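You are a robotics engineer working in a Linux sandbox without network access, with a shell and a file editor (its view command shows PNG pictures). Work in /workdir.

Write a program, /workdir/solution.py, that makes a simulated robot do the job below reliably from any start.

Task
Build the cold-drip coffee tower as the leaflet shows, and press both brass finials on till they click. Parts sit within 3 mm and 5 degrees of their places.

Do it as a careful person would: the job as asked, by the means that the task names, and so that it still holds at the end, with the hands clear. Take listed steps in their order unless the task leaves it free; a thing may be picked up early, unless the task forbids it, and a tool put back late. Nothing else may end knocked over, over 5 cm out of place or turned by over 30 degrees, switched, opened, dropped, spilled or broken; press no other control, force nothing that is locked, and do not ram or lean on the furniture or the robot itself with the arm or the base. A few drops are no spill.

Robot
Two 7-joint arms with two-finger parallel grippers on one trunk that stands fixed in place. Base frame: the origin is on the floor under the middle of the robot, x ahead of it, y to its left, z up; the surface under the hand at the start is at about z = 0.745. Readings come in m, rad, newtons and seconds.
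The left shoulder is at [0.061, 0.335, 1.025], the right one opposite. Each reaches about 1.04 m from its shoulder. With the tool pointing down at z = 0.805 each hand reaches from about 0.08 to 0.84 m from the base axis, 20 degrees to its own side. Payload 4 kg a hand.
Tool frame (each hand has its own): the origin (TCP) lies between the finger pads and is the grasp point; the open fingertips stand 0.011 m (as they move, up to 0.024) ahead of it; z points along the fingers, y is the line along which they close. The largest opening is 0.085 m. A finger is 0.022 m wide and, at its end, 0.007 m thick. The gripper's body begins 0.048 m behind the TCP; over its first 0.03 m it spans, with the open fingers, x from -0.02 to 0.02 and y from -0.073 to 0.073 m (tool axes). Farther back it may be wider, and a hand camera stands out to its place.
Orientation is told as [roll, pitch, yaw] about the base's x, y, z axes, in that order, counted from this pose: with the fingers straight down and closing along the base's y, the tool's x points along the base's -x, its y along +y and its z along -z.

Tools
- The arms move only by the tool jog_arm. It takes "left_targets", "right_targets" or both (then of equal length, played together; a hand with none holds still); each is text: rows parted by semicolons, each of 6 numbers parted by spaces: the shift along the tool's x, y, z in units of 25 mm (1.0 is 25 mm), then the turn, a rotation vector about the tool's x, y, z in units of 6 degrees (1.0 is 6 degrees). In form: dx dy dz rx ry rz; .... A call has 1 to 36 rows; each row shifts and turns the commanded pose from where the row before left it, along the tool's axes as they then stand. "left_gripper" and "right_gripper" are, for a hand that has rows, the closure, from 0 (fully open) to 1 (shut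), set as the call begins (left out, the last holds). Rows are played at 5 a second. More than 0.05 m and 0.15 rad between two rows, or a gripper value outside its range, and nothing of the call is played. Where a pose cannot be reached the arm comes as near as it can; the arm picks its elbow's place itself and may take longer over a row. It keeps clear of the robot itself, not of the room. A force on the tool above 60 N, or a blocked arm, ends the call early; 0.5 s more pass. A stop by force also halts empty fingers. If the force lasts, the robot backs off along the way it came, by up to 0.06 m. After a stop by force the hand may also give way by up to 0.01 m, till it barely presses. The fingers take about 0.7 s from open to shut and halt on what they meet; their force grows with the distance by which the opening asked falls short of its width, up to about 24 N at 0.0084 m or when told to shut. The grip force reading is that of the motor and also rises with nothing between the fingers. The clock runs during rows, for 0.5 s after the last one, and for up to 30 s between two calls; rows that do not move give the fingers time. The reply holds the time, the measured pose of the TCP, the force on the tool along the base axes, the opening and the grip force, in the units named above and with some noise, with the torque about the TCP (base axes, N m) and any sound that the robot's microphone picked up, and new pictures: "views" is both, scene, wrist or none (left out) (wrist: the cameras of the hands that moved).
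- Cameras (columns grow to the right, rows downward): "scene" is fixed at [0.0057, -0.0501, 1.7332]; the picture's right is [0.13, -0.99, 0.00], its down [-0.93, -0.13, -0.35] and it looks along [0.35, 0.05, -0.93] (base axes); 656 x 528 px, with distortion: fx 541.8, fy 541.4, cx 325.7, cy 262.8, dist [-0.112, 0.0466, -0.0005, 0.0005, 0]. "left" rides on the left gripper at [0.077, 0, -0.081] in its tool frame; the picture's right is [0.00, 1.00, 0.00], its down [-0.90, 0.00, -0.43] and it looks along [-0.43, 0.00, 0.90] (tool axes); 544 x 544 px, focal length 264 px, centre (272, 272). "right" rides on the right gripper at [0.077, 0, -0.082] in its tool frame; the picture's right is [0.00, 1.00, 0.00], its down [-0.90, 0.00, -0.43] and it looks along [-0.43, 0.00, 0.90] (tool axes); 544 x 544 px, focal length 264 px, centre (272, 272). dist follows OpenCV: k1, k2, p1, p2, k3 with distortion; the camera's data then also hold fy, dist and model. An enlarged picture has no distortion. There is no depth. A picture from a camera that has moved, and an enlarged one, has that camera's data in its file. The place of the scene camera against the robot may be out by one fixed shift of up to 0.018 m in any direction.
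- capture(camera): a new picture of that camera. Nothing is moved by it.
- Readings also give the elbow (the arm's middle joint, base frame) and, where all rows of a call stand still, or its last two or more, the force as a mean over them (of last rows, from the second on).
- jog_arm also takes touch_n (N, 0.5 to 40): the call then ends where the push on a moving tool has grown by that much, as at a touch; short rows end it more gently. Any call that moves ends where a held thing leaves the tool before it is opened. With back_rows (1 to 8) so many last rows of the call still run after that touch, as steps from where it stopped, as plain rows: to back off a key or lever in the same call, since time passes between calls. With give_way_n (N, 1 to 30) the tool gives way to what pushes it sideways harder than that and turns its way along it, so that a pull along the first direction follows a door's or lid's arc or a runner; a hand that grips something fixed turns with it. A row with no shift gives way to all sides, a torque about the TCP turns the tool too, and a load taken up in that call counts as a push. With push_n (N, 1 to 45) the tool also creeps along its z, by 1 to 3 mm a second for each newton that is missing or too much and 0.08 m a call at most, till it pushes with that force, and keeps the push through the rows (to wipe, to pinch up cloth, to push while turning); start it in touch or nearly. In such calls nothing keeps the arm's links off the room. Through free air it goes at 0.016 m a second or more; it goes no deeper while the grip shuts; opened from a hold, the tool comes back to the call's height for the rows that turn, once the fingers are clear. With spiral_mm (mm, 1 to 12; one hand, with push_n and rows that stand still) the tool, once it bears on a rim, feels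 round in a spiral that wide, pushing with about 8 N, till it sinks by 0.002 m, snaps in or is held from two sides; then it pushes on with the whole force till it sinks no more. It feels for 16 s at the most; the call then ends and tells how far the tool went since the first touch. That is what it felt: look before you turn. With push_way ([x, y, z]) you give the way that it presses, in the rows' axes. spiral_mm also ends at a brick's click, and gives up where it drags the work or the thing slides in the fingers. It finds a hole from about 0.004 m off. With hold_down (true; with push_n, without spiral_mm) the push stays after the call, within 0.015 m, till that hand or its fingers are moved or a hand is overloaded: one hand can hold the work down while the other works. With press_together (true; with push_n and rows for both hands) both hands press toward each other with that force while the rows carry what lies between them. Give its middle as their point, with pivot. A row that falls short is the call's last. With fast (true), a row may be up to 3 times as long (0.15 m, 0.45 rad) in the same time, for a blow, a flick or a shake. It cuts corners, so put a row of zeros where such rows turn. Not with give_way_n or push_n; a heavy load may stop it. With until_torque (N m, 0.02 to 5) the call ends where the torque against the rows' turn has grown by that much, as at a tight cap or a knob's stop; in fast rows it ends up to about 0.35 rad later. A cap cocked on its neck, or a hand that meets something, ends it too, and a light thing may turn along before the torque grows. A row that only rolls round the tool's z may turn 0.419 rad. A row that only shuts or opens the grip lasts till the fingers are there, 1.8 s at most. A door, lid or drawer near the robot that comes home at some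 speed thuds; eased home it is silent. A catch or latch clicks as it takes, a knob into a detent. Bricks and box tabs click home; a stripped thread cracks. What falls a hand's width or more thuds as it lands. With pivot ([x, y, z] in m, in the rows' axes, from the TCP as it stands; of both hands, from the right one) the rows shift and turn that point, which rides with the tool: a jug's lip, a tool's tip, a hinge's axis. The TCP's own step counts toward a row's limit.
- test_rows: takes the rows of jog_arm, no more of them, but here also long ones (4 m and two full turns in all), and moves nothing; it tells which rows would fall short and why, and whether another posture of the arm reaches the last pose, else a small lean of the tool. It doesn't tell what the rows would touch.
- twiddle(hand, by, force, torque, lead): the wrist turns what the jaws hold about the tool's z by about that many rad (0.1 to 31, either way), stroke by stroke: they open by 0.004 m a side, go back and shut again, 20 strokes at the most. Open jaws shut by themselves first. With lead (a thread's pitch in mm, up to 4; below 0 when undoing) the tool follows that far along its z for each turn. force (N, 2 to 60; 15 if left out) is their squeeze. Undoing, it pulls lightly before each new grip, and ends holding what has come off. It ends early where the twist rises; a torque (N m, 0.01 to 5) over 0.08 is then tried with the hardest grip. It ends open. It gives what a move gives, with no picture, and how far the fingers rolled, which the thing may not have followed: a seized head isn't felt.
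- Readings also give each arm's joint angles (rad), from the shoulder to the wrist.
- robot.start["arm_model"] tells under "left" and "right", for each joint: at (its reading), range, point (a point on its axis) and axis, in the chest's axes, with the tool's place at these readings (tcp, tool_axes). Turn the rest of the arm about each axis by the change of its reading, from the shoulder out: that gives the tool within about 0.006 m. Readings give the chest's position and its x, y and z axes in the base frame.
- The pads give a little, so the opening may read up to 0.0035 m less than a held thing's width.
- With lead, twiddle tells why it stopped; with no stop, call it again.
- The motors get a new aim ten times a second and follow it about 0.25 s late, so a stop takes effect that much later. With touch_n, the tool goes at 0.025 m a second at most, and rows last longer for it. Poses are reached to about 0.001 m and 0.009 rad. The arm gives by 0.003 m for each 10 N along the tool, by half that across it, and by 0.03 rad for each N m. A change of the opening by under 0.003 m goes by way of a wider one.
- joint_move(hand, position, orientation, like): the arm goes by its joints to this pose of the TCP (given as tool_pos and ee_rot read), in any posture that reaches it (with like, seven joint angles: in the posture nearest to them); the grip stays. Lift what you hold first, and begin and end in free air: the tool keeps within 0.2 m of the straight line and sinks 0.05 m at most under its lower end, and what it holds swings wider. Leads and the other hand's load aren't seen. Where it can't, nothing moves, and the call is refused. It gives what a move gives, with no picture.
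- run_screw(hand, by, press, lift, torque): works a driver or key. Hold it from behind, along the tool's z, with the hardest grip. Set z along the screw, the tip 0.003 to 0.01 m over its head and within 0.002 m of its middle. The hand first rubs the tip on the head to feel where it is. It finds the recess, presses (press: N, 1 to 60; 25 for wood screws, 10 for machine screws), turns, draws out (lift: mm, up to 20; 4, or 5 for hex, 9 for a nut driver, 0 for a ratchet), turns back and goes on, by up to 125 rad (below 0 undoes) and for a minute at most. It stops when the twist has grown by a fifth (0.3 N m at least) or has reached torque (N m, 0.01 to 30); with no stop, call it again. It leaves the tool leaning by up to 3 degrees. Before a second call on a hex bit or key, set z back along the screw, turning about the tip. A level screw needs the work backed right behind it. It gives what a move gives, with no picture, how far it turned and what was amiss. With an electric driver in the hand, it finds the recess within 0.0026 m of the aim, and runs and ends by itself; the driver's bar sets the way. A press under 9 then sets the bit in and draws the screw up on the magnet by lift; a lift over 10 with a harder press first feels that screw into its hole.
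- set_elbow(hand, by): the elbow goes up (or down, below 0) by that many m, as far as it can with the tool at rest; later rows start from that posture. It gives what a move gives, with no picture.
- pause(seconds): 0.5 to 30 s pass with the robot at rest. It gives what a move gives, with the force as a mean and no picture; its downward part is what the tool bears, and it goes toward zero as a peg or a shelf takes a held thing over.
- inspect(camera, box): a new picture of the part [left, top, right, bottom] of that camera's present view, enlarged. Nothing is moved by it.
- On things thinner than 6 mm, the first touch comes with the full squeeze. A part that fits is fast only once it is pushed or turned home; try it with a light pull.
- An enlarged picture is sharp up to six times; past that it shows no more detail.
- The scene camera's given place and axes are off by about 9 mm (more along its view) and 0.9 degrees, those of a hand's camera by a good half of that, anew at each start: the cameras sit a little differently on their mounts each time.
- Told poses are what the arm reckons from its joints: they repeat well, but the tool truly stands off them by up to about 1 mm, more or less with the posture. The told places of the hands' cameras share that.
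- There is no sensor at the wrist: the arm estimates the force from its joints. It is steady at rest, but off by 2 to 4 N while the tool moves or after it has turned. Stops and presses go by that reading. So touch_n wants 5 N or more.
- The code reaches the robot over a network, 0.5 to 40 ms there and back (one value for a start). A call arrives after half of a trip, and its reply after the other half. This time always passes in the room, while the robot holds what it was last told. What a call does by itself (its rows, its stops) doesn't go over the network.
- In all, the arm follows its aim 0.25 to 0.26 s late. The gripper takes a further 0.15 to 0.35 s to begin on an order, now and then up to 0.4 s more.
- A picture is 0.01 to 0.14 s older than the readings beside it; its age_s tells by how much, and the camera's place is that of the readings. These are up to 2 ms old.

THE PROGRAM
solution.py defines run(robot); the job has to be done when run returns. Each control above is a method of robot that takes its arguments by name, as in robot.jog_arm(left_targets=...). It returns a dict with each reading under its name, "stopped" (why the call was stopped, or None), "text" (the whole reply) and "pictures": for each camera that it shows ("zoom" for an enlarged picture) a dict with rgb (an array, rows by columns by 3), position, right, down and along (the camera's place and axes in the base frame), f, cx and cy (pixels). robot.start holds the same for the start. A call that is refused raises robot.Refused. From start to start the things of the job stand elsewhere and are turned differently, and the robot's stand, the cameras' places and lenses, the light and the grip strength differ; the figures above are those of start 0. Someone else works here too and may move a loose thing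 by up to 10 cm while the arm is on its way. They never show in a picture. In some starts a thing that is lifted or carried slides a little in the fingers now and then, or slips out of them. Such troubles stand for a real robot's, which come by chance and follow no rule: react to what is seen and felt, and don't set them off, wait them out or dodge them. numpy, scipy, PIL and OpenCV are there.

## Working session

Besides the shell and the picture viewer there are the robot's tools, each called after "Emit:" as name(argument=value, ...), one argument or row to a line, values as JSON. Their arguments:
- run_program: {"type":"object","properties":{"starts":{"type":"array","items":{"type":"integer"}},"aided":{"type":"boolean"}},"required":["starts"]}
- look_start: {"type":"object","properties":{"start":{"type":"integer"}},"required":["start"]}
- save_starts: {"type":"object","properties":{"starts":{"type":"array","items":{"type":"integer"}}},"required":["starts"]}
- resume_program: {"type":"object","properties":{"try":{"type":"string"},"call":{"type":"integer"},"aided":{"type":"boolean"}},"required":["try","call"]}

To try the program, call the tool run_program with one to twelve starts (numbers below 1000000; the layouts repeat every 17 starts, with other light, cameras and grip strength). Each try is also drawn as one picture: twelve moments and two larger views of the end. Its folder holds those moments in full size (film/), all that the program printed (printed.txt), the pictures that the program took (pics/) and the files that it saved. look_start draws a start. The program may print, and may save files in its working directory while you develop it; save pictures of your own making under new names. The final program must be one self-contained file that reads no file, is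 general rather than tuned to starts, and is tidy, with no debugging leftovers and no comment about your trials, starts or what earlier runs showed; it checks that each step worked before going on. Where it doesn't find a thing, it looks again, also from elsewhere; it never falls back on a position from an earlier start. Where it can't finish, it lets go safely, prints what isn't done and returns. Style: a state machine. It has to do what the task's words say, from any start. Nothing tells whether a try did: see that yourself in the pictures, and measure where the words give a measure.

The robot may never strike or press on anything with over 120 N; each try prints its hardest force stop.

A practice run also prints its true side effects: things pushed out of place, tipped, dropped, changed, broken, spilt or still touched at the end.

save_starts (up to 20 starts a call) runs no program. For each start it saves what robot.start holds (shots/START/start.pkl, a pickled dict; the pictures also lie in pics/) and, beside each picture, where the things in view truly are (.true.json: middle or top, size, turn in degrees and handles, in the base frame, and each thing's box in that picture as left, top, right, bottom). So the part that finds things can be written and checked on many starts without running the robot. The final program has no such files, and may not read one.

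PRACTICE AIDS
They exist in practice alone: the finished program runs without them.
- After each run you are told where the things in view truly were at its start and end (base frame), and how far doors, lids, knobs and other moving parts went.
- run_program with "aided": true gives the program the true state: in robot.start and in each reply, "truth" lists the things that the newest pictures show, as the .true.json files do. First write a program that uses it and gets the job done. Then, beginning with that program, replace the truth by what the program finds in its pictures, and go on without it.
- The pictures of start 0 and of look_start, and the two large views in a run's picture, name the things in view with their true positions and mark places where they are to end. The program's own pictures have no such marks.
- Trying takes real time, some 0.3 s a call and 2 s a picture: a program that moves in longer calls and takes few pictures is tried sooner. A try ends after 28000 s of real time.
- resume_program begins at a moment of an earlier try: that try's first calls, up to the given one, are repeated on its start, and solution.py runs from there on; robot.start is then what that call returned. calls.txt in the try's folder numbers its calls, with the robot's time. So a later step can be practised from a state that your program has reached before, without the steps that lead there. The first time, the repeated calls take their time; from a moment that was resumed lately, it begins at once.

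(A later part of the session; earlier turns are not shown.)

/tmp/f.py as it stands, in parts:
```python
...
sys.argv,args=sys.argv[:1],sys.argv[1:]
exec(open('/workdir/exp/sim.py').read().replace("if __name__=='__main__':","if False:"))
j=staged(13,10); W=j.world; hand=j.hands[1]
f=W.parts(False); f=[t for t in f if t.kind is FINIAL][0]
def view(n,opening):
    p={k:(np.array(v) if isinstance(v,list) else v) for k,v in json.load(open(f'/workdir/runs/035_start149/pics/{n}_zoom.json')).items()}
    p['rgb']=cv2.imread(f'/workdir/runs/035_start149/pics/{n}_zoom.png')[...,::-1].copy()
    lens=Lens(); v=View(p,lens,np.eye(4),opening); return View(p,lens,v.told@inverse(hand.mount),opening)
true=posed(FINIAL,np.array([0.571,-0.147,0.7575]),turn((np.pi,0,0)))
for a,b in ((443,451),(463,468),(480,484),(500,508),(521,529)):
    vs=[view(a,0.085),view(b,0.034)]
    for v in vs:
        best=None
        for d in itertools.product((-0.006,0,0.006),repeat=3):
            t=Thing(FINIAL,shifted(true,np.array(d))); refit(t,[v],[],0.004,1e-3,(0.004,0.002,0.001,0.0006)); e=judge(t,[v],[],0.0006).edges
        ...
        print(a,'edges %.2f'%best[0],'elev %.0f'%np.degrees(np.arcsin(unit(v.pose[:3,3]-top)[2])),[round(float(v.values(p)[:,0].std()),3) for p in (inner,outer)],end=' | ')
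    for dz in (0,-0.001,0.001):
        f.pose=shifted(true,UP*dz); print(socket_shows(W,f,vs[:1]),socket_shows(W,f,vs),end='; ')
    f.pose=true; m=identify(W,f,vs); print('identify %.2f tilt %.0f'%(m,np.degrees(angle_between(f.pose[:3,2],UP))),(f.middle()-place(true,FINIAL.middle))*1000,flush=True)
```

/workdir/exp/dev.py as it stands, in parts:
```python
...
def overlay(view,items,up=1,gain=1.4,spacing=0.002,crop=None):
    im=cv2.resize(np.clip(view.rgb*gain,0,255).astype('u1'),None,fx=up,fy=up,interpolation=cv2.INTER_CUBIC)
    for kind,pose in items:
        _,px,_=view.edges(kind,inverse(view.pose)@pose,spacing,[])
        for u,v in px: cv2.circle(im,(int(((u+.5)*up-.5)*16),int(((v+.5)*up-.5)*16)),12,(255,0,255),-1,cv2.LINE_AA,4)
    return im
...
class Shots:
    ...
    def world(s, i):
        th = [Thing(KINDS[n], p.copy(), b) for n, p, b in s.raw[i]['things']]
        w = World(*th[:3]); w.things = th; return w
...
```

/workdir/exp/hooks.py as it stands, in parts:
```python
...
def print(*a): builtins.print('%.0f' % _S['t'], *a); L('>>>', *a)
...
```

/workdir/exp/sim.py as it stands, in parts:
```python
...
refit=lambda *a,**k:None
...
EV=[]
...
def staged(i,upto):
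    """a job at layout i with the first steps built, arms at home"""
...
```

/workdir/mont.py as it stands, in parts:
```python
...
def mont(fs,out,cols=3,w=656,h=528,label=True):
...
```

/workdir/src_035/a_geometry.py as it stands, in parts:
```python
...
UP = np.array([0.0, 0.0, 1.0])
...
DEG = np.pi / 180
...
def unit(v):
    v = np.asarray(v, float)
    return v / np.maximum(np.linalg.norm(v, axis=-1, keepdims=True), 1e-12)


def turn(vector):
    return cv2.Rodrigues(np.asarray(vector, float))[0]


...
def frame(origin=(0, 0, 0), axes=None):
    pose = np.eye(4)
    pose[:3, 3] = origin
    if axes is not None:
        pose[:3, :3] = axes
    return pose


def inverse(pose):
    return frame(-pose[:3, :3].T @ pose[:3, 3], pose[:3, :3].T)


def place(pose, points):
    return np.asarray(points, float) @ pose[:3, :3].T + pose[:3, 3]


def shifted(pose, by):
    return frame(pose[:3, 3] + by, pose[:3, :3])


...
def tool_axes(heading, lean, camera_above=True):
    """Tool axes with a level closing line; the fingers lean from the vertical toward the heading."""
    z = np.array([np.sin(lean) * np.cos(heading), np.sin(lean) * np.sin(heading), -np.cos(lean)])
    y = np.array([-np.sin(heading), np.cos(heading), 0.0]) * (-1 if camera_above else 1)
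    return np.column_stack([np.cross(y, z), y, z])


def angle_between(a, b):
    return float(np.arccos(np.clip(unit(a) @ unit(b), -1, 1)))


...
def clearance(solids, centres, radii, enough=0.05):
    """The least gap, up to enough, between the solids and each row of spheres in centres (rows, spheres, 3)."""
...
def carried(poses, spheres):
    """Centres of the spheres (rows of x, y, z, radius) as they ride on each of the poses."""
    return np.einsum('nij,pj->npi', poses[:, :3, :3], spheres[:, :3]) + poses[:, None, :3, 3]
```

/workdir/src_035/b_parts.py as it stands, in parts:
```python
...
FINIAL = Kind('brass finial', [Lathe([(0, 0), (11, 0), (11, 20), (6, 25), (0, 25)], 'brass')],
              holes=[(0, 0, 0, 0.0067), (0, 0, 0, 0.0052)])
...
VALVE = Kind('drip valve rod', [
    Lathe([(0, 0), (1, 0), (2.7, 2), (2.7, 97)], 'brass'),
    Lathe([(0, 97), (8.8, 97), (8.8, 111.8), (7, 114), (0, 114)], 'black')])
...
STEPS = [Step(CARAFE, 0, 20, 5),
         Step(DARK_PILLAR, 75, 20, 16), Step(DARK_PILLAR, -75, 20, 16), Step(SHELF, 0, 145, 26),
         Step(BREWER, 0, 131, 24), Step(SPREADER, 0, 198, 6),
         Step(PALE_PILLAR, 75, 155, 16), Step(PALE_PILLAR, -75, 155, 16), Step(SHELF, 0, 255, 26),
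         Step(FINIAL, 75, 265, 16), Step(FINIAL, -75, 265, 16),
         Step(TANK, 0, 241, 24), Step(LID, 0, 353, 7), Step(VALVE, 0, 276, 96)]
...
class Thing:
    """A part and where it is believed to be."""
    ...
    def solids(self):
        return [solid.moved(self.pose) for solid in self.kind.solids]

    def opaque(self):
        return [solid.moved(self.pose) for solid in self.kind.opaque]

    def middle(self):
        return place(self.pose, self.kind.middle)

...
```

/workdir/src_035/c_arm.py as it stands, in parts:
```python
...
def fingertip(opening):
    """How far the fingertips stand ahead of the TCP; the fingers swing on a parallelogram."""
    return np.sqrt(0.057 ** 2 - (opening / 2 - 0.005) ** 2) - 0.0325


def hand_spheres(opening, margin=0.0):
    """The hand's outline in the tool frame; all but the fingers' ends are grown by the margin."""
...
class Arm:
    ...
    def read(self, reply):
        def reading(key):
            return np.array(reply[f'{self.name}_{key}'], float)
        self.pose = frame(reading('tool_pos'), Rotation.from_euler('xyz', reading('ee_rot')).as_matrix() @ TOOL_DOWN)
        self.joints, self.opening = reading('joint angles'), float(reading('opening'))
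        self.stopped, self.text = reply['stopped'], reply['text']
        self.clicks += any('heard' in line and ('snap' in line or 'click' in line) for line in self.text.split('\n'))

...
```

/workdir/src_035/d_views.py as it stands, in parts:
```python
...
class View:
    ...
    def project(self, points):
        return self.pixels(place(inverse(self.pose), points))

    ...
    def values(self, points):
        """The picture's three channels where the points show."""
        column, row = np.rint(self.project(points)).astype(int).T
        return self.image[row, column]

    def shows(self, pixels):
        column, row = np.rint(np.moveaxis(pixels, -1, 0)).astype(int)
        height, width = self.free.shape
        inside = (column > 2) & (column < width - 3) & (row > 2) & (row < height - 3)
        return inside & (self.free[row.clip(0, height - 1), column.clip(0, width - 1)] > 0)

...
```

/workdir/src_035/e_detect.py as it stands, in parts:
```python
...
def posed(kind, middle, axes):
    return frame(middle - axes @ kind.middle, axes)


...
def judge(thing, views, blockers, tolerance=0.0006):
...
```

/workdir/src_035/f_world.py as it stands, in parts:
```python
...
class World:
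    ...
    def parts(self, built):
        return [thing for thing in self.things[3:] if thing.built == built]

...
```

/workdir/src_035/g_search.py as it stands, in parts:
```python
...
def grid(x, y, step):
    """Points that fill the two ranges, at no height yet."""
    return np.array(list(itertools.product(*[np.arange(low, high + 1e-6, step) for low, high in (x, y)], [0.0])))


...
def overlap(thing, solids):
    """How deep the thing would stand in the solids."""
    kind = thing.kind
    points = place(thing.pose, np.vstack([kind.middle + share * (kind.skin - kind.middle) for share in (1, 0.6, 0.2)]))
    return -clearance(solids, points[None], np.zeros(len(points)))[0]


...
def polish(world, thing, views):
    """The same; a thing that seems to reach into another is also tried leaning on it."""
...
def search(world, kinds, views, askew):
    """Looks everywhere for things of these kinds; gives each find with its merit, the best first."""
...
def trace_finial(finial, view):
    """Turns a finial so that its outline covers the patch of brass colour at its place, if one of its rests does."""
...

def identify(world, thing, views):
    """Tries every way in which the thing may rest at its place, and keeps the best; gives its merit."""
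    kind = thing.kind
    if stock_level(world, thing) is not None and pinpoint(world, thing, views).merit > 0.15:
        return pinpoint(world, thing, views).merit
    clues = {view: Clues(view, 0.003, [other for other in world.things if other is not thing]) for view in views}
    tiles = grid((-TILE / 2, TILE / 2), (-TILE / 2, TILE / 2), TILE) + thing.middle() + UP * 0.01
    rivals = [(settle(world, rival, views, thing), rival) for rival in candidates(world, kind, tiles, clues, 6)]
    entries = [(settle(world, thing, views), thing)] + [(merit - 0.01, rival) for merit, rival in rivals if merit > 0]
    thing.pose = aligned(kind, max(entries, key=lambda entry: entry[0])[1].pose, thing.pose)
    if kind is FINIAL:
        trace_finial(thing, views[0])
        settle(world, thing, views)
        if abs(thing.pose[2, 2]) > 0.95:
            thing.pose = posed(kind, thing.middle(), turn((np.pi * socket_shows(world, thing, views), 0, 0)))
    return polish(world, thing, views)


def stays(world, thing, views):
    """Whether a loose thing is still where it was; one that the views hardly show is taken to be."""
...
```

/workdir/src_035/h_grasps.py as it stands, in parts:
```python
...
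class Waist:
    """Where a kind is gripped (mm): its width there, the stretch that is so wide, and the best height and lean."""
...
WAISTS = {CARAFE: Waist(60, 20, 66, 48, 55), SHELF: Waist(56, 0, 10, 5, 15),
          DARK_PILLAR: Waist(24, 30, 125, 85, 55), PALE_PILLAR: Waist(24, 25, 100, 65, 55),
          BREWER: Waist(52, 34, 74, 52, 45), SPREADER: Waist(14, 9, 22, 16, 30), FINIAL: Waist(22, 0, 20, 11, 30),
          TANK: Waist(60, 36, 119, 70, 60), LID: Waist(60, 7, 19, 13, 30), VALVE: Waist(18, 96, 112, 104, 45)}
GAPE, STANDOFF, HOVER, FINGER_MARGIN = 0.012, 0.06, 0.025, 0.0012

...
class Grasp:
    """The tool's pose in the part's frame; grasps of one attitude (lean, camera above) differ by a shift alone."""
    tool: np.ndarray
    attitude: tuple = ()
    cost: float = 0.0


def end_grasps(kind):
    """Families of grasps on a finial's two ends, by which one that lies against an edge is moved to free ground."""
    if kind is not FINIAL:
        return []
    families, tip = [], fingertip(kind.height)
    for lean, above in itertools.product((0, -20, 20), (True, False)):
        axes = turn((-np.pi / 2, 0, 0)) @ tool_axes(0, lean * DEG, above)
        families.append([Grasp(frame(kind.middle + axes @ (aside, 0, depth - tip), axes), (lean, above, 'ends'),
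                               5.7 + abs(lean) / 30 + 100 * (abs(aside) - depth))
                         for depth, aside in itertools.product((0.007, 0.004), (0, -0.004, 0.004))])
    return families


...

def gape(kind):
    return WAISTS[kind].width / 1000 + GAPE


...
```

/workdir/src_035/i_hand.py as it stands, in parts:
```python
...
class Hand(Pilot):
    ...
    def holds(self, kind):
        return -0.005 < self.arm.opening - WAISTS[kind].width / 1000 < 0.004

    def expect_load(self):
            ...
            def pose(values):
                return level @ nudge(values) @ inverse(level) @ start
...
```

```bash
cd /workdir && python3 - <<'E'
p='src/g_search.py'; s=open(p).read()
old=s[s.index("    if kind is FINIAL:\n        trace_finial(thing, views[0])"):s.index("    return polish(world, thing, views)\n\n\ndef stays")]
s=s.replace(old,"""    if kind is FINIAL:
        orient_finial(world, thing, views)
""")
s=s.replace('''def identify(world, thing, views):''','''def orient_finial(world, finial, views):
    """Finds how a finial lies, or on which end it stands: from the side by its outline, from above by its socket."""
    steep = [view for view in views if unit(view.pose[:3, 3] - finial.middle())[2] > 0.75] or views
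    trace_finial(finial, views[0])
    settle(world, finial, steep)
    if abs(finial.pose[2, 2]) > 0.95:
        stands = [Thing(FINIAL, posed(FINIAL, finial.middle(), turn((flip, 0, 0)))) for flip in (0, np.pi)]
        merits = np.array([settle(world, stand, views, finial) for stand in stands])
        merits[int(socket_shows(world, finial, steep))] += 0.15
        finial.pose = stands[merits.argmax()].pose


def identify(world, thing, views):''')
open(p,'w').write(s)

p='src/h_grasps.py'; s=open(p).read()
a=s.index("def end_grasps(kind):"); b=s.index("def gape(kind):")
s=s[:a]+'''def waist_grasps(kind, waist, leans, charge=0.0):
    """Lists of the grasps across a waist of the kind, one for each attitude."""
    width, span = waist.width / 1000, waist.high - waist.low
    tip, body = fingertip(width), hand_spheres(width, 0.003)
    body = body[body[:, 3] > 0]
    line = np.arange(waist.low + 0.25, waist.high, 0.5)
    if span < 25:
        heights, shallowness = np.arange(waist.low - 4, waist.high + 5, 2), 40
    else:
        heights, shallowness = np.linspace(waist.low + 12, waist.high - 12, 5), 120
    for lean, above in itertools.product(leans, (True, False)):
        axes, family = tool_axes(np.pi / 2, lean * DEG, above), []
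        for depth, height in itertools.product((0.002, 0.006, 0.011, 0.017), heights):
            tool = frame(UP * height / 1000 + (depth - tip) * axes[:, 2], axes)
            across, _, ahead = place(inverse(tool), np.outer(line / 1000, UP)).T
            touched = line[(np.abs(across) < 0.0095) & (ahead < tip - 0.0015) & (ahead > tip - 0.035)]
            if len(touched) >= 10 and clearance(kind.solids, carried(tool[None], body), body[:, 3])[0] > 0:
                cost = (abs(lean - waist.lean) / 30 + (0 if above else 1.5) + abs(touched.mean() - waist.best) / 25 +
                        4 * max(0, 1 - len(touched) / 2 / min(span, 22)) + shallowness * (0.017 - depth))
                family.append(Grasp(tool, (lean, above), cost + charge))
        yield family


def end_grasps(kind):
    """Lists of the grasps on a short part's two ends, one for each attitude."""
    tip = fingertip(kind.height)
    for lean, above in itertools.product((0, -20, 20), (True, False)):
        axes = turn((-np.pi / 2, 0, 0)) @ tool_axes(0, lean * DEG, above)
        yield [Grasp(frame(kind.middle + axes @ (aside, 0, depth - tip), axes), (lean, above, 'ends'),
                     5.7 + abs(lean) / 30 + 100 * (abs(aside) - depth))
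               for depth, aside in itertools.product((0.007, 0.004), (0, -0.004, 0.004))]


@functools.cache
def grasps_of(kind):
    """Lists of the kind's grasps, one for each attitude; lists and grasps run from the best on.

    A finial or the rod that lies close by something can be moved to free ground by its ends or by its stem.
    """
    families = list(waist_grasps(kind, WAISTS[kind], np.arange(0, 181, 7.5).tolist()))
    if kind is FINIAL:
        families += end_grasps(kind)
    if kind is VALVE:
        families += waist_grasps(kind, STEM, range(50, 131, 10), 4.0)
    families = [sorted(family, key=lambda grasp: grasp.cost) for family in families if family]
    return sorted(families, key=lambda family: family[0].cost)


'''+s[b:]
s=s.replace("Grasp(tool, (lean, above), cost + charge)","Grasp(tool, (lean, above, waist.width), cost + charge)")
s=s.replace("GAPE, STANDOFF,","STEM = Waist(5.4, 25, 92, 60, 90)\nGAPE, STANDOFF,")
s=s.replace("grasps of one attitude (lean, camera above) differ by a shift alone","grasps of one attitude differ by a shift alone")
open(p,'w').write(s)
p='src/i_hand.py'; s=open(p).read()
s=s.replace("        return -0.005 < self.arm.opening - WAISTS[kind].width / 1000 < 0.004\n","""        by_stem = kind is VALVE and abs(self.arm.opening - STEM.width / 1000) < 0.003
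        return by_stem or -0.005 < self.arm.opening - WAISTS[kind].width / 1000 < 0.004
""")
open(p,'w').write(s)
E
cat > /tmp/g.py <<'E'
import sys
sys.argv,args=sys.argv[:1],sys.argv[1:]
exec(open('/workdir/exp/sim.py').read().replace("if __name__=='__main__':","if False:"))
def case(layout,mid,yaw,tilt):
    j=staged(layout,13); W=j.world
    f=[t for t in W.parts(False) if t.kind is VALVE][0]
    f.pose=posed(VALVE,np.array(mid),turn(UP*yaw*DEG)@turn((0,tilt*DEG,0)))
    print('case',layout,mid,yaw,'overlap %.4f'%overlap(f,W.solids([f])),flush=True)
    EV.clear(); t0=time.time(); state=j.plan; j.verbose=True
    while state and STEPS[13] not in j.done:
        j.now=getattr(state,'func',state).__name__
        try: state=state()
        except Setback as e: print('   SETBACK',e); break
    print('   ->',STEPS[13] in j.done,'%.0fs'%(time.time()-t0),EV,flush=True)
case(9,(0.263,-0.315,0.7555),0,76.5)
case(9,(0.39,-0.325,0.7625),180,86.5)
case(9,(0.36,-0.41,0.7625),0,86.5)
case(0,(0.215,-0.25,0.7505),90,86.5)
E
(OMP_NUM_THREADS=1 timeout 400 python3 /tmp/g.py > /tmp/g.txt 2>&1 &)
OMP_NUM_THREADS=1 timeout 200 python3 /tmp/f.py | sed 's/.*identify/identify/'
cat > /tmp/h.py <<'E'
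import sys,os
sys.argv,args=sys.argv[:1],sys.argv[1:]
exec(open('/workdir/exp/dev.py').read())
_ss=socket_shows; _st=settle; LOG=[]
def socket_shows(*a): r=_ss(*a); LOG.append(bool(r)); return r
def settle(*a): r=_st(*a); LOG.append(round(float(r),2)); return r
runs=[f.split('/')[-2] for f in sorted(glob.glob('/workdir/runs/0*/shots.pkl')) if f.split('/')[-2]>='021']
runs.sort(key=lambda r:int(r.split('start')[1].split('_')[0])%17!=13)
for run in runs[int(args[0])::int(args[1])]:
    S=Shots(run)
    for i,m in enumerate(S.raw):
        if m['state']=='approach' and m['target'] and m['things'][m['target']][0]=='brass finial' and S.raw[i-1]['state']=='overlook':
            W=S.world(i); f=W.things[m['target']]; T=[t for t in m['truth'] if t['name']=='brass finial']
            if not T: continue
            t=min(T,key=lambda t:np.linalg.norm(t['centre']-f.middle()))
            vs=[S.view(i-1),S.view(i)]; out=[]
            for k,v in enumerate(vs):
                seen=Thing(FINIAL,f.pose); refit(seen,[v],W.opaque([f]),(0.002,0.002,0.0012),1e-3,(0.003,0.002,0.001,0.0006)); v.drift=frame(f.middle()-seen.middle())
            p0=f.pose
            for use in (vs[:1],vs):
                f.pose=p0; LOG.clear(); orient_finial(W,f,use); tilt=np.degrees(angle_between(f.pose[:3,2],UP))
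                out.append('%s %.0f %s'%('ok ' if abs(tilt-t['tilt'])<20 else 'BAD',tilt,LOG[1:]))
            print(run,i,'true',t['tilt'],'elev %.2f'%unit(vs[1].pose[:3,3]-f.middle())[2],*out,flush=True)
E
OMP_NUM_THREADS=1 timeout 150 python3 /tmp/h.py 0 1 > /tmp/h.txt 2>&1; cat /tmp/g.txt; wc -l /tmp/h.txt; head -30 /tmp/h.txt; grep BAD /tmp/h.txt
```

```text
identify 0.16 tilt 0 [-1.86  2.32  0.  ]
identify 0.14 tilt 0 [-2.03  2.15  0.  ]
identify 0.14 tilt 0 [-2.23  2.22  0.  ]
identify 0.14 tilt 0 [-2.23  2.49  0.  ]
identify 0.14 tilt 0 [-2.04  2.51  0.  ]
case 9 (0.263, -0.315, 0.7555) 0 overlap 0.0010
   rod l (90.0, True, 18) 13.4 0/13>0/3 DETOUR tilt 86 t60
   rod l (75.0, True, 18) 8.0 -179/11>-90/75  t3
   -> True 69s []
case 9 (0.39, -0.325, 0.7625) 180 overlap 0.0008
111 /tmp/h.txt
021_start81 79 true 0 elev 1.00 ok  0 [0.56, 0.3, False] ok  0 [0.57, 0.3, False]
021_start81 85 true 180 elev 0.35 ok  180 [0.54, 0.55, True] ok  179 [0.5, 0.54, True]
021_start81 92 true 88 elev 0.92 ok  90 [] ok  89 []
022_start64 79 true 0 elev 1.00 ok  0 [0.55, 0.3, False] ok  0 [0.55, 0.28, False]
022_start64 85 true 180 elev 0.36 ok  180 [0.53, 0.55, True] ok  180 [0.43, 0.54, True]
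022_start64 90 true 180 elev 0.36 ok  179 [0.52, 0.54, True] ok  179 [0.5, 0.53, True]
022_start64 95 true 89 elev 0.92 ok  90 [] ok  89 []
029_start115 112 true 0 elev 0.90 ok  0 [0.56, 0.29, False] ok  0 [0.54, 0.24, False]
029_start115 118 true 180 elev 0.33 ok  180 [0.54, 0.55, True] ok  180 [0.47, 0.54, True]
029_start115 123 true 90 elev 0.91 ok  91 [] ok  91 []
029_start64 78 true 0 elev 1.00 ok  0 [0.55, 0.32, False] ok  0 [0.55, 0.29, False]
029_start64 84 true 180 elev 0.36 ok  180 [0.52, 0.54, True] ok  179 [0.49, 0.53, True]
029_start64 89 true 90 elev 0.92 ok  91 [] ok  91 []
021_start25 76 true 0 elev 1.00 ok  0 [0.58, 0.33, False] ok  0 [0.59, 0.31, False]
021_start25 82 true 0 elev 0.89 ok  0 [0.57, 0.3, False] ok  0 [0.54, 0.25, False]
021_start27 76 true 0 elev 1.00 ok  0 [0.59, 0.31, False] ok  0 [0.59, 0.31, False]
021_start27 82 true 0 elev 1.00 ok  0 [0.59, 0.36, False] ok  0 [0.59, 0.33, False]
021_start28 78 true 0 elev 1.00 ok  0 [0.56, 0.29, False] ok  1 [0.57, 0.3, False]
021_start28 93 true 0 elev 1.00 ok  0 [0.57, 0.29, False] ok  0 [0.55, 0.24, False]
021_start28 99 true 90 elev 0.75 ok  90 [] ok  90 []
022_start23 110 true 0 elev 1.00 ok  6 [0.5, 0.27, False] ok  3 [0.51, 0.26, False]
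022_start23 116 true 0 elev 0.90 ok  1 [0.53, 0.31, False] ok  0 [0.53, 0.26, False]
022_start29 92 true 0 elev 1.00 ok  8 [0.38, 0.2, False] ok  1 [0.47, 0.22, False]
022_start32 78 true 0 elev 1.00 ok  0 [0.58, 0.36, False] ok  0 [0.58, 0.33, False]
022_start32 84 true 0 elev 0.69 ok  0 [0.5, 0.26, False] ok  0 [0.5, 0.23, False]
022_start32 94 true 0 elev 1.00 BAD 97 [] BAD 100 []
022_start32 106 true 0 elev 0.34 BAD 87 [] BAD 87 []
022_start43 82 true 0 elev 0.59 ok  1 [0.54, 0.28, False] ok  1 [0.52, 0.25, False]
022_start43 90 true 90 elev 0.86 ok  90 [] ok  90 []
022_start67 77 true 0 elev 1.00 ok  0 [0.58, 0.32, False] ok  0 [0.57, 0.29, False]
022_start32 94 true 0 elev 1.00 BAD 97 [] BAD 100 []
022_start32 106 true 0 elev 0.34 BAD 87 [] BAD 87 []
```

```bash
cd /workdir && python3 - <<'E'
import re
d=[]
for l in open('/tmp/h.txt'):
    t=int(re.search(r'true (\d+)',l).group(1))
    for m in re.finditer(r'\[([-\d.]+), ([-\d.]+), (True|False)\]',l): d.append((t,round(float(m.group(2))-float(m.group(1)),2),m.group(3)))
print('upright diffs',sorted(x[1] for x in d if x[0]<20)[-12:],[x for x in d if x[0]<20 and x[2]=='True'])
print('inverted',sorted(x[1:] for x in d if x[0]>160))
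E
grep -n "PLAN 10\|PLAN 9\|identify #9[34]\|identify #10[56]" runs/022_start32/log.txt | cut -c1-150 | head -12
cat >> /tmp/f.py <<'E'
E
python3 - <<'E'
s=open('/tmp/f.py').read()
s=s.replace("true=posed(","""_ss=socket_shows; _st=settle; LOG=[]
def socket_shows(*a): r=_ss(*a); LOG.append(bool(r)); return r
def settle(*a): r=_st(*a); LOG.append((round(float(r),2),round(np.degrees(angle_between(a[1].pose[:3,2],UP))),((a[1].middle()-place(true,FINIAL.middle))*1000).round(1).tolist())); return r
wv=view(442,0.085); pts=place(W.board.pose, grid((-0.14, 0.14), (-0.34, 0.34), 0.01) + UP * 0.012); TINT=np.median(wv.values(pts[wv.shows(wv.project(pts))]),0); print(TINT)
true=posed(""").replace("    for v in vs:\n","    for v in vs:\n        v.lens.tint=TINT\n").replace("f.pose=true; m=identify","LOG.clear(); f.pose=true; m=identify").replace(",flush=True)",",LOG[-5:],flush=True)")
open('/tmp/f.py','w').write(s)
E
OMP_NUM_THREADS=1 timeout 200 python3 /tmp/f.py | sed 's/.*identify/identify/'; cat /tmp/g.txt; grep -n "def judge" -B14 -A32 src/e_detect.py
```

```text
upright diffs [-0.21, -0.21, -0.21, -0.2, -0.2, -0.2, -0.18, -0.18, -0.18, -0.18, -0.17, -0.14] []
inverted [(0.01, 'True'), (0.01, 'True'), (0.02, 'True'), (0.02, 'True'), (0.02, 'True'), (0.03, 'True'), (0.04, 'True'), (0.04, 'True'), (0.07, 'True'), (0.11, 'True')]
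93:  697 PLAN 9 brass finial [0.678, -0.224, 0.758] right (30.0, True) cost 4.4 105/30 90/29 bearers 2 cpu 15 call 369
104:  766 PLAN 10 brass finial [0.394, -0.406, 0.77] right (22.5, False) cost 8.4 104/22 90/22 bearers 2 cpu 27 call 401
113:  848 PLAN 10 brass finial [0.546, -0.15, 1.035] right (30.0, True) cost 4.2 90/29 90/29 bearers 2 cpu 11 call 431
116:  870 PLAN 10 brass finial [0.548, -0.153, 1.037] right (37.5, True) cost 7.4 94/71 90/37 bearers 2 cpu 7 call 440
119:  881 PLAN 10 brass finial [0.548, -0.153, 1.035] right (30.0, True) cost 4.2 90/29 90/29 bearers 2 cpu 12 call 445
120:  898   identify #93 0.50 tilt 1
122:  903   identify #94 0.52 tilt 0
128:  935 PLAN 10 brass finial [0.546, -0.15, 1.035] right (30.0, True) cost 4.2 90/29 90/29 bearers 2 cpu 11 call 471
131:  950 PLAN 10 brass finial [0.548, -0.152, 1.032] right (67.5, True) cost 9.0 -76/19 75/67 bearers 2 cpu 8 call 476
134:  966 PLAN 10 brass finial [0.547, -0.145, 1.041] left (30.0, True) cost 4.5 -74/29 -89/30 bearers 2 cpu 6 call 483
137:  985 PLAN 10 brass finial [0.547, -0.151, 1.036] right (52.5, True) cost 8.1 -56/48 90/52 bearers 2 cpu 8 call 493
138: 1005   identify #105 0.11 tilt 108
[4.51 0.13 0.18]
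identify 0.17 tilt 0 [-1.85  2.32  0.  ] [(0.15, 0, [-1.8, 2.3, 0.0]), (0.17, 0, [-1.8, 2.3, 0.0]), (0.21, 180, [-1.8, 2.3, 0.0]), False, (0.17, 0, [-1.8, 2.3, 0.0])]
identify 0.14 tilt 0 [-2.02  2.15  0.  ] [(0.12, 0, [-2.0, 2.1, 0.0]), (0.14, 0, [-2.0, 2.1, 0.0]), (0.2, 180, [-2.0, 2.1, 0.0]), False, (0.14, 0, [-2.0, 2.1, 0.0])]
identify 0.15 tilt 0 [-2.22  2.21  0.  ] [(0.14, 0, [-2.2, 2.2, 0.0]), (0.15, 0, [-2.2, 2.2, 0.0]), (0.22, 180, [-2.2, 2.2, 0.0]), False, (0.15, 0, [-2.2, 2.2, 0.0])]
identify 0.14 tilt 0 [-2.23  2.51  0.  ] [(0.13, 0, [-2.2, 2.5, 0.0]), (0.14, 0, [-2.2, 2.5, 0.0]), (0.2, 180, [-2.2, 2.5, 0.0]), False, (0.14, 0, [-2.2, 2.5, 0.0])]
identify 0.14 tilt 0 [-2.04  2.51  0.  ] [(0.12, 0, [-2.0, 2.5, 0.0]), (0.14, 0, [-2.0, 2.5, 0.0]), (0.2, 180, [-2.0, 2.5, 0.0]), False, (0.14, 0, [-2.0, 2.5, 0.0])]
case 9 (0.263, -0.315, 0.7555) 0 overlap 0.0010
   rod l (90.0, True, 18) 13.4 0/13>0/3 DETOUR tilt 86 t60
   rod l (75.0, True, 18) 8.0 -179/11>-90/75  t3
   -> True 69s []
case 9 (0.39, -0.325, 0.7625) 180 overlap 0.0008
   rod r (90, False, 5.4) 13.4 179/3>37/3 DETOUR tilt 86 t28
   rod r (75.0, True, 18) 8.4 -142/11>75/75  t4
   -> True 37s []
case 9 (0.36, -0.41, 0.7625) 0 overlap 0.0008
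   rod r (60.0, True, 18) 9.6 -179/26>90/59  t3
   -> True 7s ['low hover drip valve rod']
case 0 (0.215, -0.25, 0.7505) 90 overlap 0.0008
211-@dataclass
212-class Verdict:
213-    """How well the views bear out a thing: the shares of its edges and colours that are found, and that are in view."""
214-    edges: float
215-    colours: float
216-    exposure: float
217-
218-    @property
219-    def merit(self):
220-        """Above zero if the thing is borne out."""
221-        off_colour = 0.2 * (1 - self.colours) + 0.4 * max(0.0, 0.6 - self.colours)
222-        return self.edges - 0.36 - off_colour - max(0.0, 0.4 - self.exposure)
223-
224-
225:def judge(thing, views, blockers, tolerance=0.0006):
226-    kind, spacing = thing.kind, np.clip(thing.kind.radius / 12, 0.001, 0.004)
227-    found, whole, tally = [np.zeros(0)], 1e-9, {}
228-    for view in views:
229-        relative = inverse(view.pose) @ thing.pose
230-        eye = inverse(relative)[:3, 3]
231-        _, pixels, normals = view.edges(kind, relative, spacing, blockers)
232-        whole += len(outline(kind, eye, spacing)[0])
233-        if len(pixels):
234-            width = max(1.0, tolerance * view.f / np.linalg.norm(eye - kind.middle))
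235-            offsets, strengths = view.crossings(pixels, normals, int(2 * width) + 3)
236-            found.append((strengths * np.exp(-0.5 * (offsets / width) ** 2)).max(1))
237-        points, areas, colours = patches(kind, eye)
238-        points = place(thing.pose, points)
239-        seen = view.shows(view.project(points))
240-        seen[seen] = ~blocked(blockers, points[seen], view.pose[:3, 3])
241-        for colour in set(colours[seen]):
242-            these = seen & (colours == colour)
243-            alike = likeness(view.values(points[these]) - view.lens.tint, colour)
244-            tally[colour] = tally.get(colour, 0) + np.array([alike @ areas[these], areas[these].sum()])
245-    found = np.concatenate(found)
246-    hits, areas = np.array([*tally.values(), (0.5e-6, 1e-6)]).T
247-    colours = hits / areas @ areas ** 0.4 / (areas ** 0.4).sum()
248-    return Verdict(found.sum() / max(len(found), 1), colours, len(found) / whole)
```

```bash
cd /workdir && python3 - <<'E'
s=open('/tmp/f.py').read()
s=s[:s.index("for a,b in")]+'''
ims=[]
for n,o in ((443,0.085),(451,0.034)):
    v=view(n,o); v.lens.tint=TINT; v.rgb=cv2.imread(f'/workdir/runs/035_start149/pics/{n}_zoom.png')[...,::-1].copy(); print(v.rgb.shape,v.f,v.centre,v.noise)
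    best=None
    for d in itertools.product((-0.012,-0.006,0,0.006,0.012),repeat=3):
        t=Thing(FINIAL,shifted(true,np.array(d))); refit(t,[v],[],0.004,1e-3,(0.004,0.002,0.001,0.0006)); e=judge(t,[v],[],0.0006).edges
        if best is None or e>best[0]: best=e,t
    print(best[0],(best[1].middle()-place(true,FINIAL.middle))*1000,judge(best[1],[v],[],0.0008))
    ims.append(overlay(v,[(FINIAL,best[1].pose)]))
mont(ims,'/tmp/m.png',2,500,500)
'''
open('/tmp/f2.py','w').write(s)
E
OMP_NUM_THREADS=1 timeout 200 python3 /tmp/f2.py; sed -n 150,236p src/d_views.py; tail -3 /tmp/g.txt
```

```text
[4.51 0.13 0.18]
(544, 544, 3) 1596.4 [271.5 785.3] 0.003317400813102722
0.5810802217624356 [0. 6. 0.] Verdict(edges=np.float64(0.6788208285413664), colours=np.float64(0.9470021303879936), exposure=0.8611111111081212)
(544, 544, 3) 1158.7 [227.6 372.4] 0.0034890221431851387
0.6228218125135652 [-6. 12. -6.] Verdict(edges=np.float64(0.7038595125788406), colours=np.float64(0.9429267707815026), exposure=0.9999999999968454)
        return cv2.convexHull(self.project(points).clip(-3e3, 3e3).astype(np.float32))

    def values(self, points):
        """The picture's three channels where the points show."""
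        column, row = np.rint(self.project(points)).astype(int).T
        return self.image[row, column]

    def shows(self, pixels):
        column, row = np.rint(np.moveaxis(pixels, -1, 0)).astype(int)
        height, width = self.free.shape
        inside = (column > 2) & (column < width - 3) & (row > 2) & (row < height - 3)
        return inside & (self.free[row.clip(0, height - 1), column.clip(0, width - 1)] > 0)

    def edges(self, model, relative, spacing, blockers):
        """The visible edge points of a kind, or of a list of things, at this pose in the camera's frame.

        Also gives their pixels and their normals in the picture.
        """
        trace = outline if isinstance(model, Kind) else group_outline
        points, directions = trace(model, inverse(relative)[:3, 3], spacing)
        seen = place(relative, points)
        pixels = self.pixels(seen)
        run = (self.pixels(seen + 1e-4 * directions @ relative[:3, :3].T) - pixels) * seen[:, 2:] / self.f / 1e-4
        keep = self.shows(pixels) & (np.linalg.norm(run, axis=1) > 0.25)
        keep[keep] = ~blocked(blockers, place(self.pose, seen[keep]), self.pose[:3, 3])
        return points[keep], pixels[keep], unit(run[keep]) @ [[0, 1], [-1, 0]]

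    def crossings(self, pixels, normals, span):
        """Offsets (pixels) and strengths (0 to 1) of the clearest edges along each normal."""
        steps = np.arange(-span - 2, span + 3.0)
        grid = (pixels[:, None, None] + steps[:, None, None] * normals[:, None, None] +
                np.arange(-4, 5, 2.0)[:, None] * (normals @ [[0, 1], [-1, 0]])[:, None, None]).astype(np.float32)
        profile = cv2.remap(self.image, grid.reshape(len(pixels), -1, 2), None, cv2.INTER_LINEAR,
                            borderMode=cv2.BORDER_REPLICATE).reshape(*grid.shape[:3], 3).mean(2)
        slope = np.linalg.norm(profile[:, 2:] - profile[:, :-2], axis=2) / 2
        before, peak, after = slope[:, :-2], slope[:, 1:-1], slope[:, 2:]
        offsets = steps[2:-2] + (before - after) / np.minimum(2 * (before + after - 2 * peak), -1e-9)
        excess = np.maximum(peak - 0.8 * self.noise, 0)
        strengths = np.where((peak >= before) & (peak > after), excess / (excess + 1.5 * self.noise + 0.002), 0)
        best = np.argsort(-strengths, axis=1)[:, :5]
        return np.take_along_axis(offsets, best, 1), np.take_along_axis(strengths, best, 1)


def freedom(shift, swing):
    """How far a fit may shift and turn a pose: along and about x, y and z; one number stands for all three."""
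    return np.r_[np.broadcast_to(shift, 3), np.broadcast_to(swing, 3)]


def narrowing(widest, finest):
    """The reaches at which a fit looks for edges, one after the other."""
    return [reach for reach in (0.02, 0.012, 0.008, 0.005, 0.003, 0.002, 0.001) if finest <= reach <= widest]


def fit(model, views, relative, spread, reaches, blockers=(), start=None):
    """Fits parameters so that the model's edges fall on edges in the views.

    relative(parameters, view) is the part's pose in that camera's frame; spread says how far each parameter
    may lie from zero. Gives the parameters and the support: the share of the edges that were found in place.
    """
    spread = np.asarray(spread, float)
    values = np.zeros(len(spread)) if start is None else np.array(start, float)
    spacing, support = np.clip(model.radius / 12, 0.001, 0.004) if isinstance(model, Kind) else 0.003, 0.0
    for reach in reaches:
        rows = []
        for view in views:
            points, pixels, normals = view.edges(model, relative(values, view), spacing, blockers)
            if len(points) < 5:
                continue
            scale = place(relative(values, view), points)[:, 2:] / view.f
            rates = [((view.pixels(place(relative(values + step, view), points)) - pixels) * normals).sum(1) / 1e-5
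                     for step in 1e-5 * np.eye(len(values))]
            offsets, strengths = view.crossings(pixels, normals, int(2.5 * reach / scale.mean()) + 3)
            rows.append((np.column_stack(rates) * scale, offsets * scale, strengths, np.maximum(reach, 0.8 * scale)))
        if not rows:
            return values, 0.0
        rates, offsets, strengths, width = (np.concatenate(column) for column in zip(*rows))
        change = np.zeros(len(values))
        for _ in range(6):
            pull = strengths ** 2 * np.exp(-0.5 * ((offsets - (rates @ change)[:, None]) / width) ** 2)
            total = pull.sum(1)
            weighted = rates.T * (total / (total + 0.15) / width[:, 0] ** 2 / 8)
            change = np.linalg.solve(weighted @ rates + np.diag(spread ** -2.0),
                                     weighted @ ((pull * offsets).sum(1) / (total + 1e-9)) - values / spread ** 2)
        values = values + change
        miss = (offsets - (rates @ change)[:, None]) / np.maximum(width, 0.0005)
        support = float((strengths * np.exp(-0.5 * miss ** 2)).max(1).mean())
    return values, support
   rod r (60.0, True, 18) 9.6 -179/26>90/59  t3
   -> True 7s ['low hover drip valve rod']
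case 0 (0.215, -0.25, 0.7505) 90 overlap 0.0008
```

View /tmp/m.png

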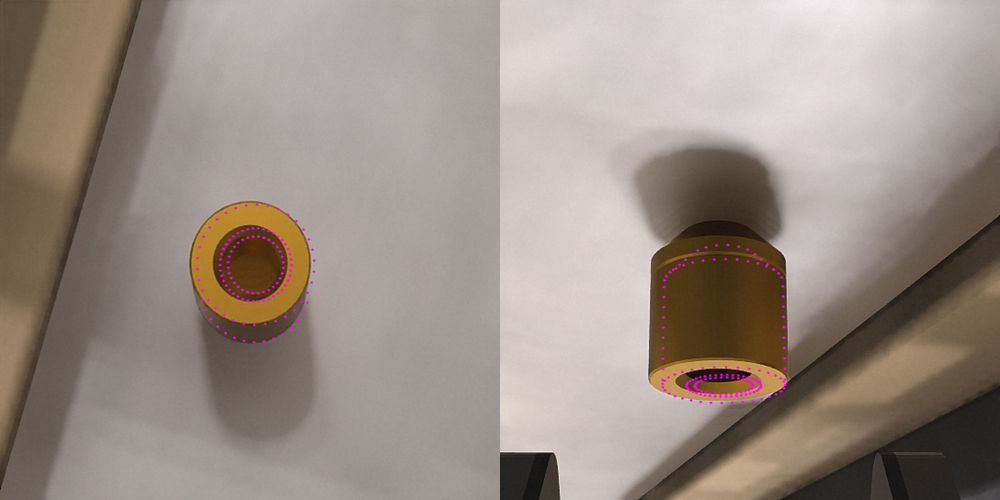

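```bash
cd /workdir && python3 - <<'E'
s=open('/tmp/f.py').read()
head=s[:s.index("def view")]
head+="exec(open('/workdir/src/d_views.py').read()); exec(open('/workdir/src/e_detect.py').read()); exec(open('/workdir/%s/g_search.py'%args[0]).read())\n"
body=s[s.index("def view"):]
body=body.replace("for dz in (0,-0.001,0.001):","for dz in ():")
body=body.replace("LOG.clear(); f.pose=true; m=identify(W,f,vs); print(","for use in (vs[:1],vs):\n      LOG.clear(); f.pose=true; m=identify(W,f,use); print(").replace("LOG[-5:]","[x if isinstance(x,bool) else x[:2] for x in LOG[-5:]]")
open('/tmp/f3.py','w').write(head+body)
E
pkill -f /tmp/g.py; tail -3 /tmp/g.txt; (OMP_NUM_THREADS=1 timeout 200 python3 /tmp/f3.py src_035 > /tmp/f_old.txt 2>&1 &) ; OMP_NUM_THREADS=1 timeout 200 python3 /tmp/f3.py src > /tmp/f_new.txt 2>&1; sleep 2; echo OLD; cat /tmp/f_old.txt; echo NEW; sed 's/.*identify/identify/' /tmp/f_new.txt
```

```text
   rod r (60.0, True, 18) 9.6 -179/26>90/59  t3
   -> True 7s ['low hover drip valve rod']
case 0 (0.215, -0.25, 0.7505) 90 overlap 0.0008
OLD
[4.51 0.13 0.18]
443 edges 0.91 elev 78 [0.082, 0.038] | 443 edges 0.88 elev 17 [0.449, 0.073] | identify 0.55 tilt 180 [ 0.09 -0.07  0.84] [(0.09, 103), (0.55, 180), (0.52, 0), True, (0.55, 180)]
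identify 0.50 tilt 1 [-0.03  0.07  4.63] [(0.19, 92), (0.54, 179), (0.5, 0), False, (0.5, 1)]
463 edges 0.91 elev 78 [0.083, 0.039] | 463 edges 0.88 elev 17 [0.44, 0.094] | identify 0.55 tilt 180 [ 0.03 -0.04  0.59] [(0.1, 103), (0.55, 180), (0.51, 0), True, (0.55, 180)]
identify 0.50 tilt 1 [-0.04  0.06  4.7 ] [(0.19, 93), (0.54, 179), (0.5, 1), False, (0.5, 1)]
480 edges 0.92 elev 78 [0.093, 0.04] | 480 edges 0.88 elev 17 [0.436, 0.075] | identify 0.56 tilt 180 [-0.05 -0.02  0.25] [(0.09, 102), (0.55, 180), (0.52, 0), True, (0.56, 180)]
identify 0.50 tilt 1 [-0.03  0.06  4.67] [(0.19, 93), (0.54, 179), (0.5, 0), False, (0.5, 1)]
500 edges 0.91 elev 78 [0.086, 0.04] | 500 edges 0.89 elev 17 [0.435, 0.084] | identify 0.55 tilt 180 [ 0.02 -0.01  0.4 ] [(0.08, 102), (0.55, 180), (0.51, 0), True, (0.55, 180)]
identify 0.49 tilt 0 [-0.02  0.07  4.61] [(0.19, 95), (0.54, 179), (0.49, 0), False, (0.49, 0)]
521 edges 0.91 elev 78 [0.083, 0.039] | 521 edges 0.88 elev 17 [0.448, 0.074] | identify 0.55 tilt 180 [ 0.03 -0.    0.46] [(0.1, 103), (0.55, 180), (0.51, 0), True, (0.55, 180)]
identify 0.50 tilt 0 [-0.02  0.06  4.66] [(0.2, 92), (0.54, 179), (0.49, 1), False, (0.5, 0)]
NEW
[4.51 0.13 0.18]
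identify 0.55 tilt 180 [0.07 0.   0.34] [(0.52, 0), (0.53, 1), (0.55, 180), True, (0.55, 180)]
identify 0.54 tilt 179 [-0.06  0.08  0.  ] [(0.52, 0), (0.5, 0), (0.54, 179), True, (0.54, 179)]
identify 0.55 tilt 180 [0.01 0.06 0.03] [(0.51, 0), (0.52, 1), (0.55, 180), True, (0.55, 180)]
identify 0.54 tilt 179 [-0.07  0.08 -0.01] [(0.51, 1), (0.5, 1), (0.54, 179), True, (0.54, 179)]
identify 0.55 tilt 180 [-0.09  0.08 -0.35] [(0.52, 0), (0.53, 0), (0.56, 180), True, (0.55, 180)]
identify 0.54 tilt 179 [-0.09  0.04  0.03] [(0.52, 0), (0.49, 0), (0.54, 179), True, (0.54, 179)]
identify 0.55 tilt 180 [-0.01  0.09 -0.12] [(0.51, 0), (0.52, 1), (0.55, 180), True, (0.55, 180)]
identify 0.54 tilt 179 [-0.06  0.09 -0.01] [(0.51, 0), (0.49, 0), (0.54, 179), True, (0.54, 179)]
identify 0.55 tilt 180 [ 0.    0.1  -0.04] [(0.51, 0), (0.52, 1), (0.55, 180), True, (0.55, 180)]
identify 0.54 tilt 179 [-0.05  0.07  0.03] [(0.51, 1), (0.49, 0), (0.54, 179), True, (0.54, 179)]
```

```bash
cd /workdir && python3 - <<'E'
p='src/g_search.py'; s=open(p).read()
s=s.replace('''        merits = np.array([settle(world, stand, views, finial) for stand in stands])
        merits[int(socket_shows(world, finial, steep))] += 0.15
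        finial.pose = stands[merits.argmax()].pose
''','''        upright, upturned = (settle(world, stand, views, finial) for stand in stands)
        favour = 0.12 if socket_shows(world, finial, steep) else 0.02
        finial.pose = stands[int(upturned + favour > upright)].pose
''')
s=s.replace('"""Finds how a finial lies, or on which end it stands: from the side by its outline, from above by its socket."""','"""Finds how a finial lies, or on which end it stands; from above, an upturned one also fits the upright shape."""')
open(p,'w').write(s)
s=open('/tmp/g.py').read()
s=s[:s.index("case(9,(0.263")]+'''
cases=[(9,(0.263,-0.318,0.7555),-3,77),(9,(0.265,-0.317,0.753),0,80),(9,(0.262,-0.313,0.757),3,75),(9,(0.263,-0.32,0.7555),0,76.5)]
for c in cases[int(args[0])::2]: case(*c)
'''
open('/tmp/g2.py','w').write(s)
E
(OMP_NUM_THREADS=1 timeout 170 python3 /tmp/g2.py 0 > /tmp/g0.txt 2>&1 &) ; OMP_NUM_THREADS=1 timeout 170 python3 /tmp/g2.py 1 > /tmp/g1.txt 2>&1; cat /tmp/g0.txt /tmp/g1.txt; P=runs/035_start145/pics; python3 mont.py 4 320 320 $(for n in 762 763 791 795 821 827 830 835; do echo $P/${n}_zoom.png; done)
```

```text
case 9 (0.263, -0.318, 0.7555) -3 overlap 0.0012
   rod l (90.0, True, 18) 13.3 -3/13>0/3 DETOUR tilt 86 t64
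   rod l (75.0, True, 18) 8.0 -179/11>-90/75  t3
   -> True 72s []
case 9 (0.262, -0.313, 0.757) 3 overlap -0.0001
   rod l (90.0, True, 18) 17.7 -31/17>-90/90  t6
   -> True 8s []
case 9 (0.265, -0.317, 0.753) 0 overlap 0.0057
   rod r (70, True, 5.4) 19.2 -179/10>-142/16 DETOUR tilt 86 t35
   rod r (75.0, True, 18) 8.4 -142/11>75/75  t5
   -> True 47s []
case 9 (0.263, -0.32, 0.7555) 0 overlap 0.0010
   rod l (90.0, True, 18) 13.4 0/13>0/3 DETOUR tilt 86 t54
   rod l (75.0, True, 18) 8.0 -179/11>-90/75  t3
   -> True 62s []
```

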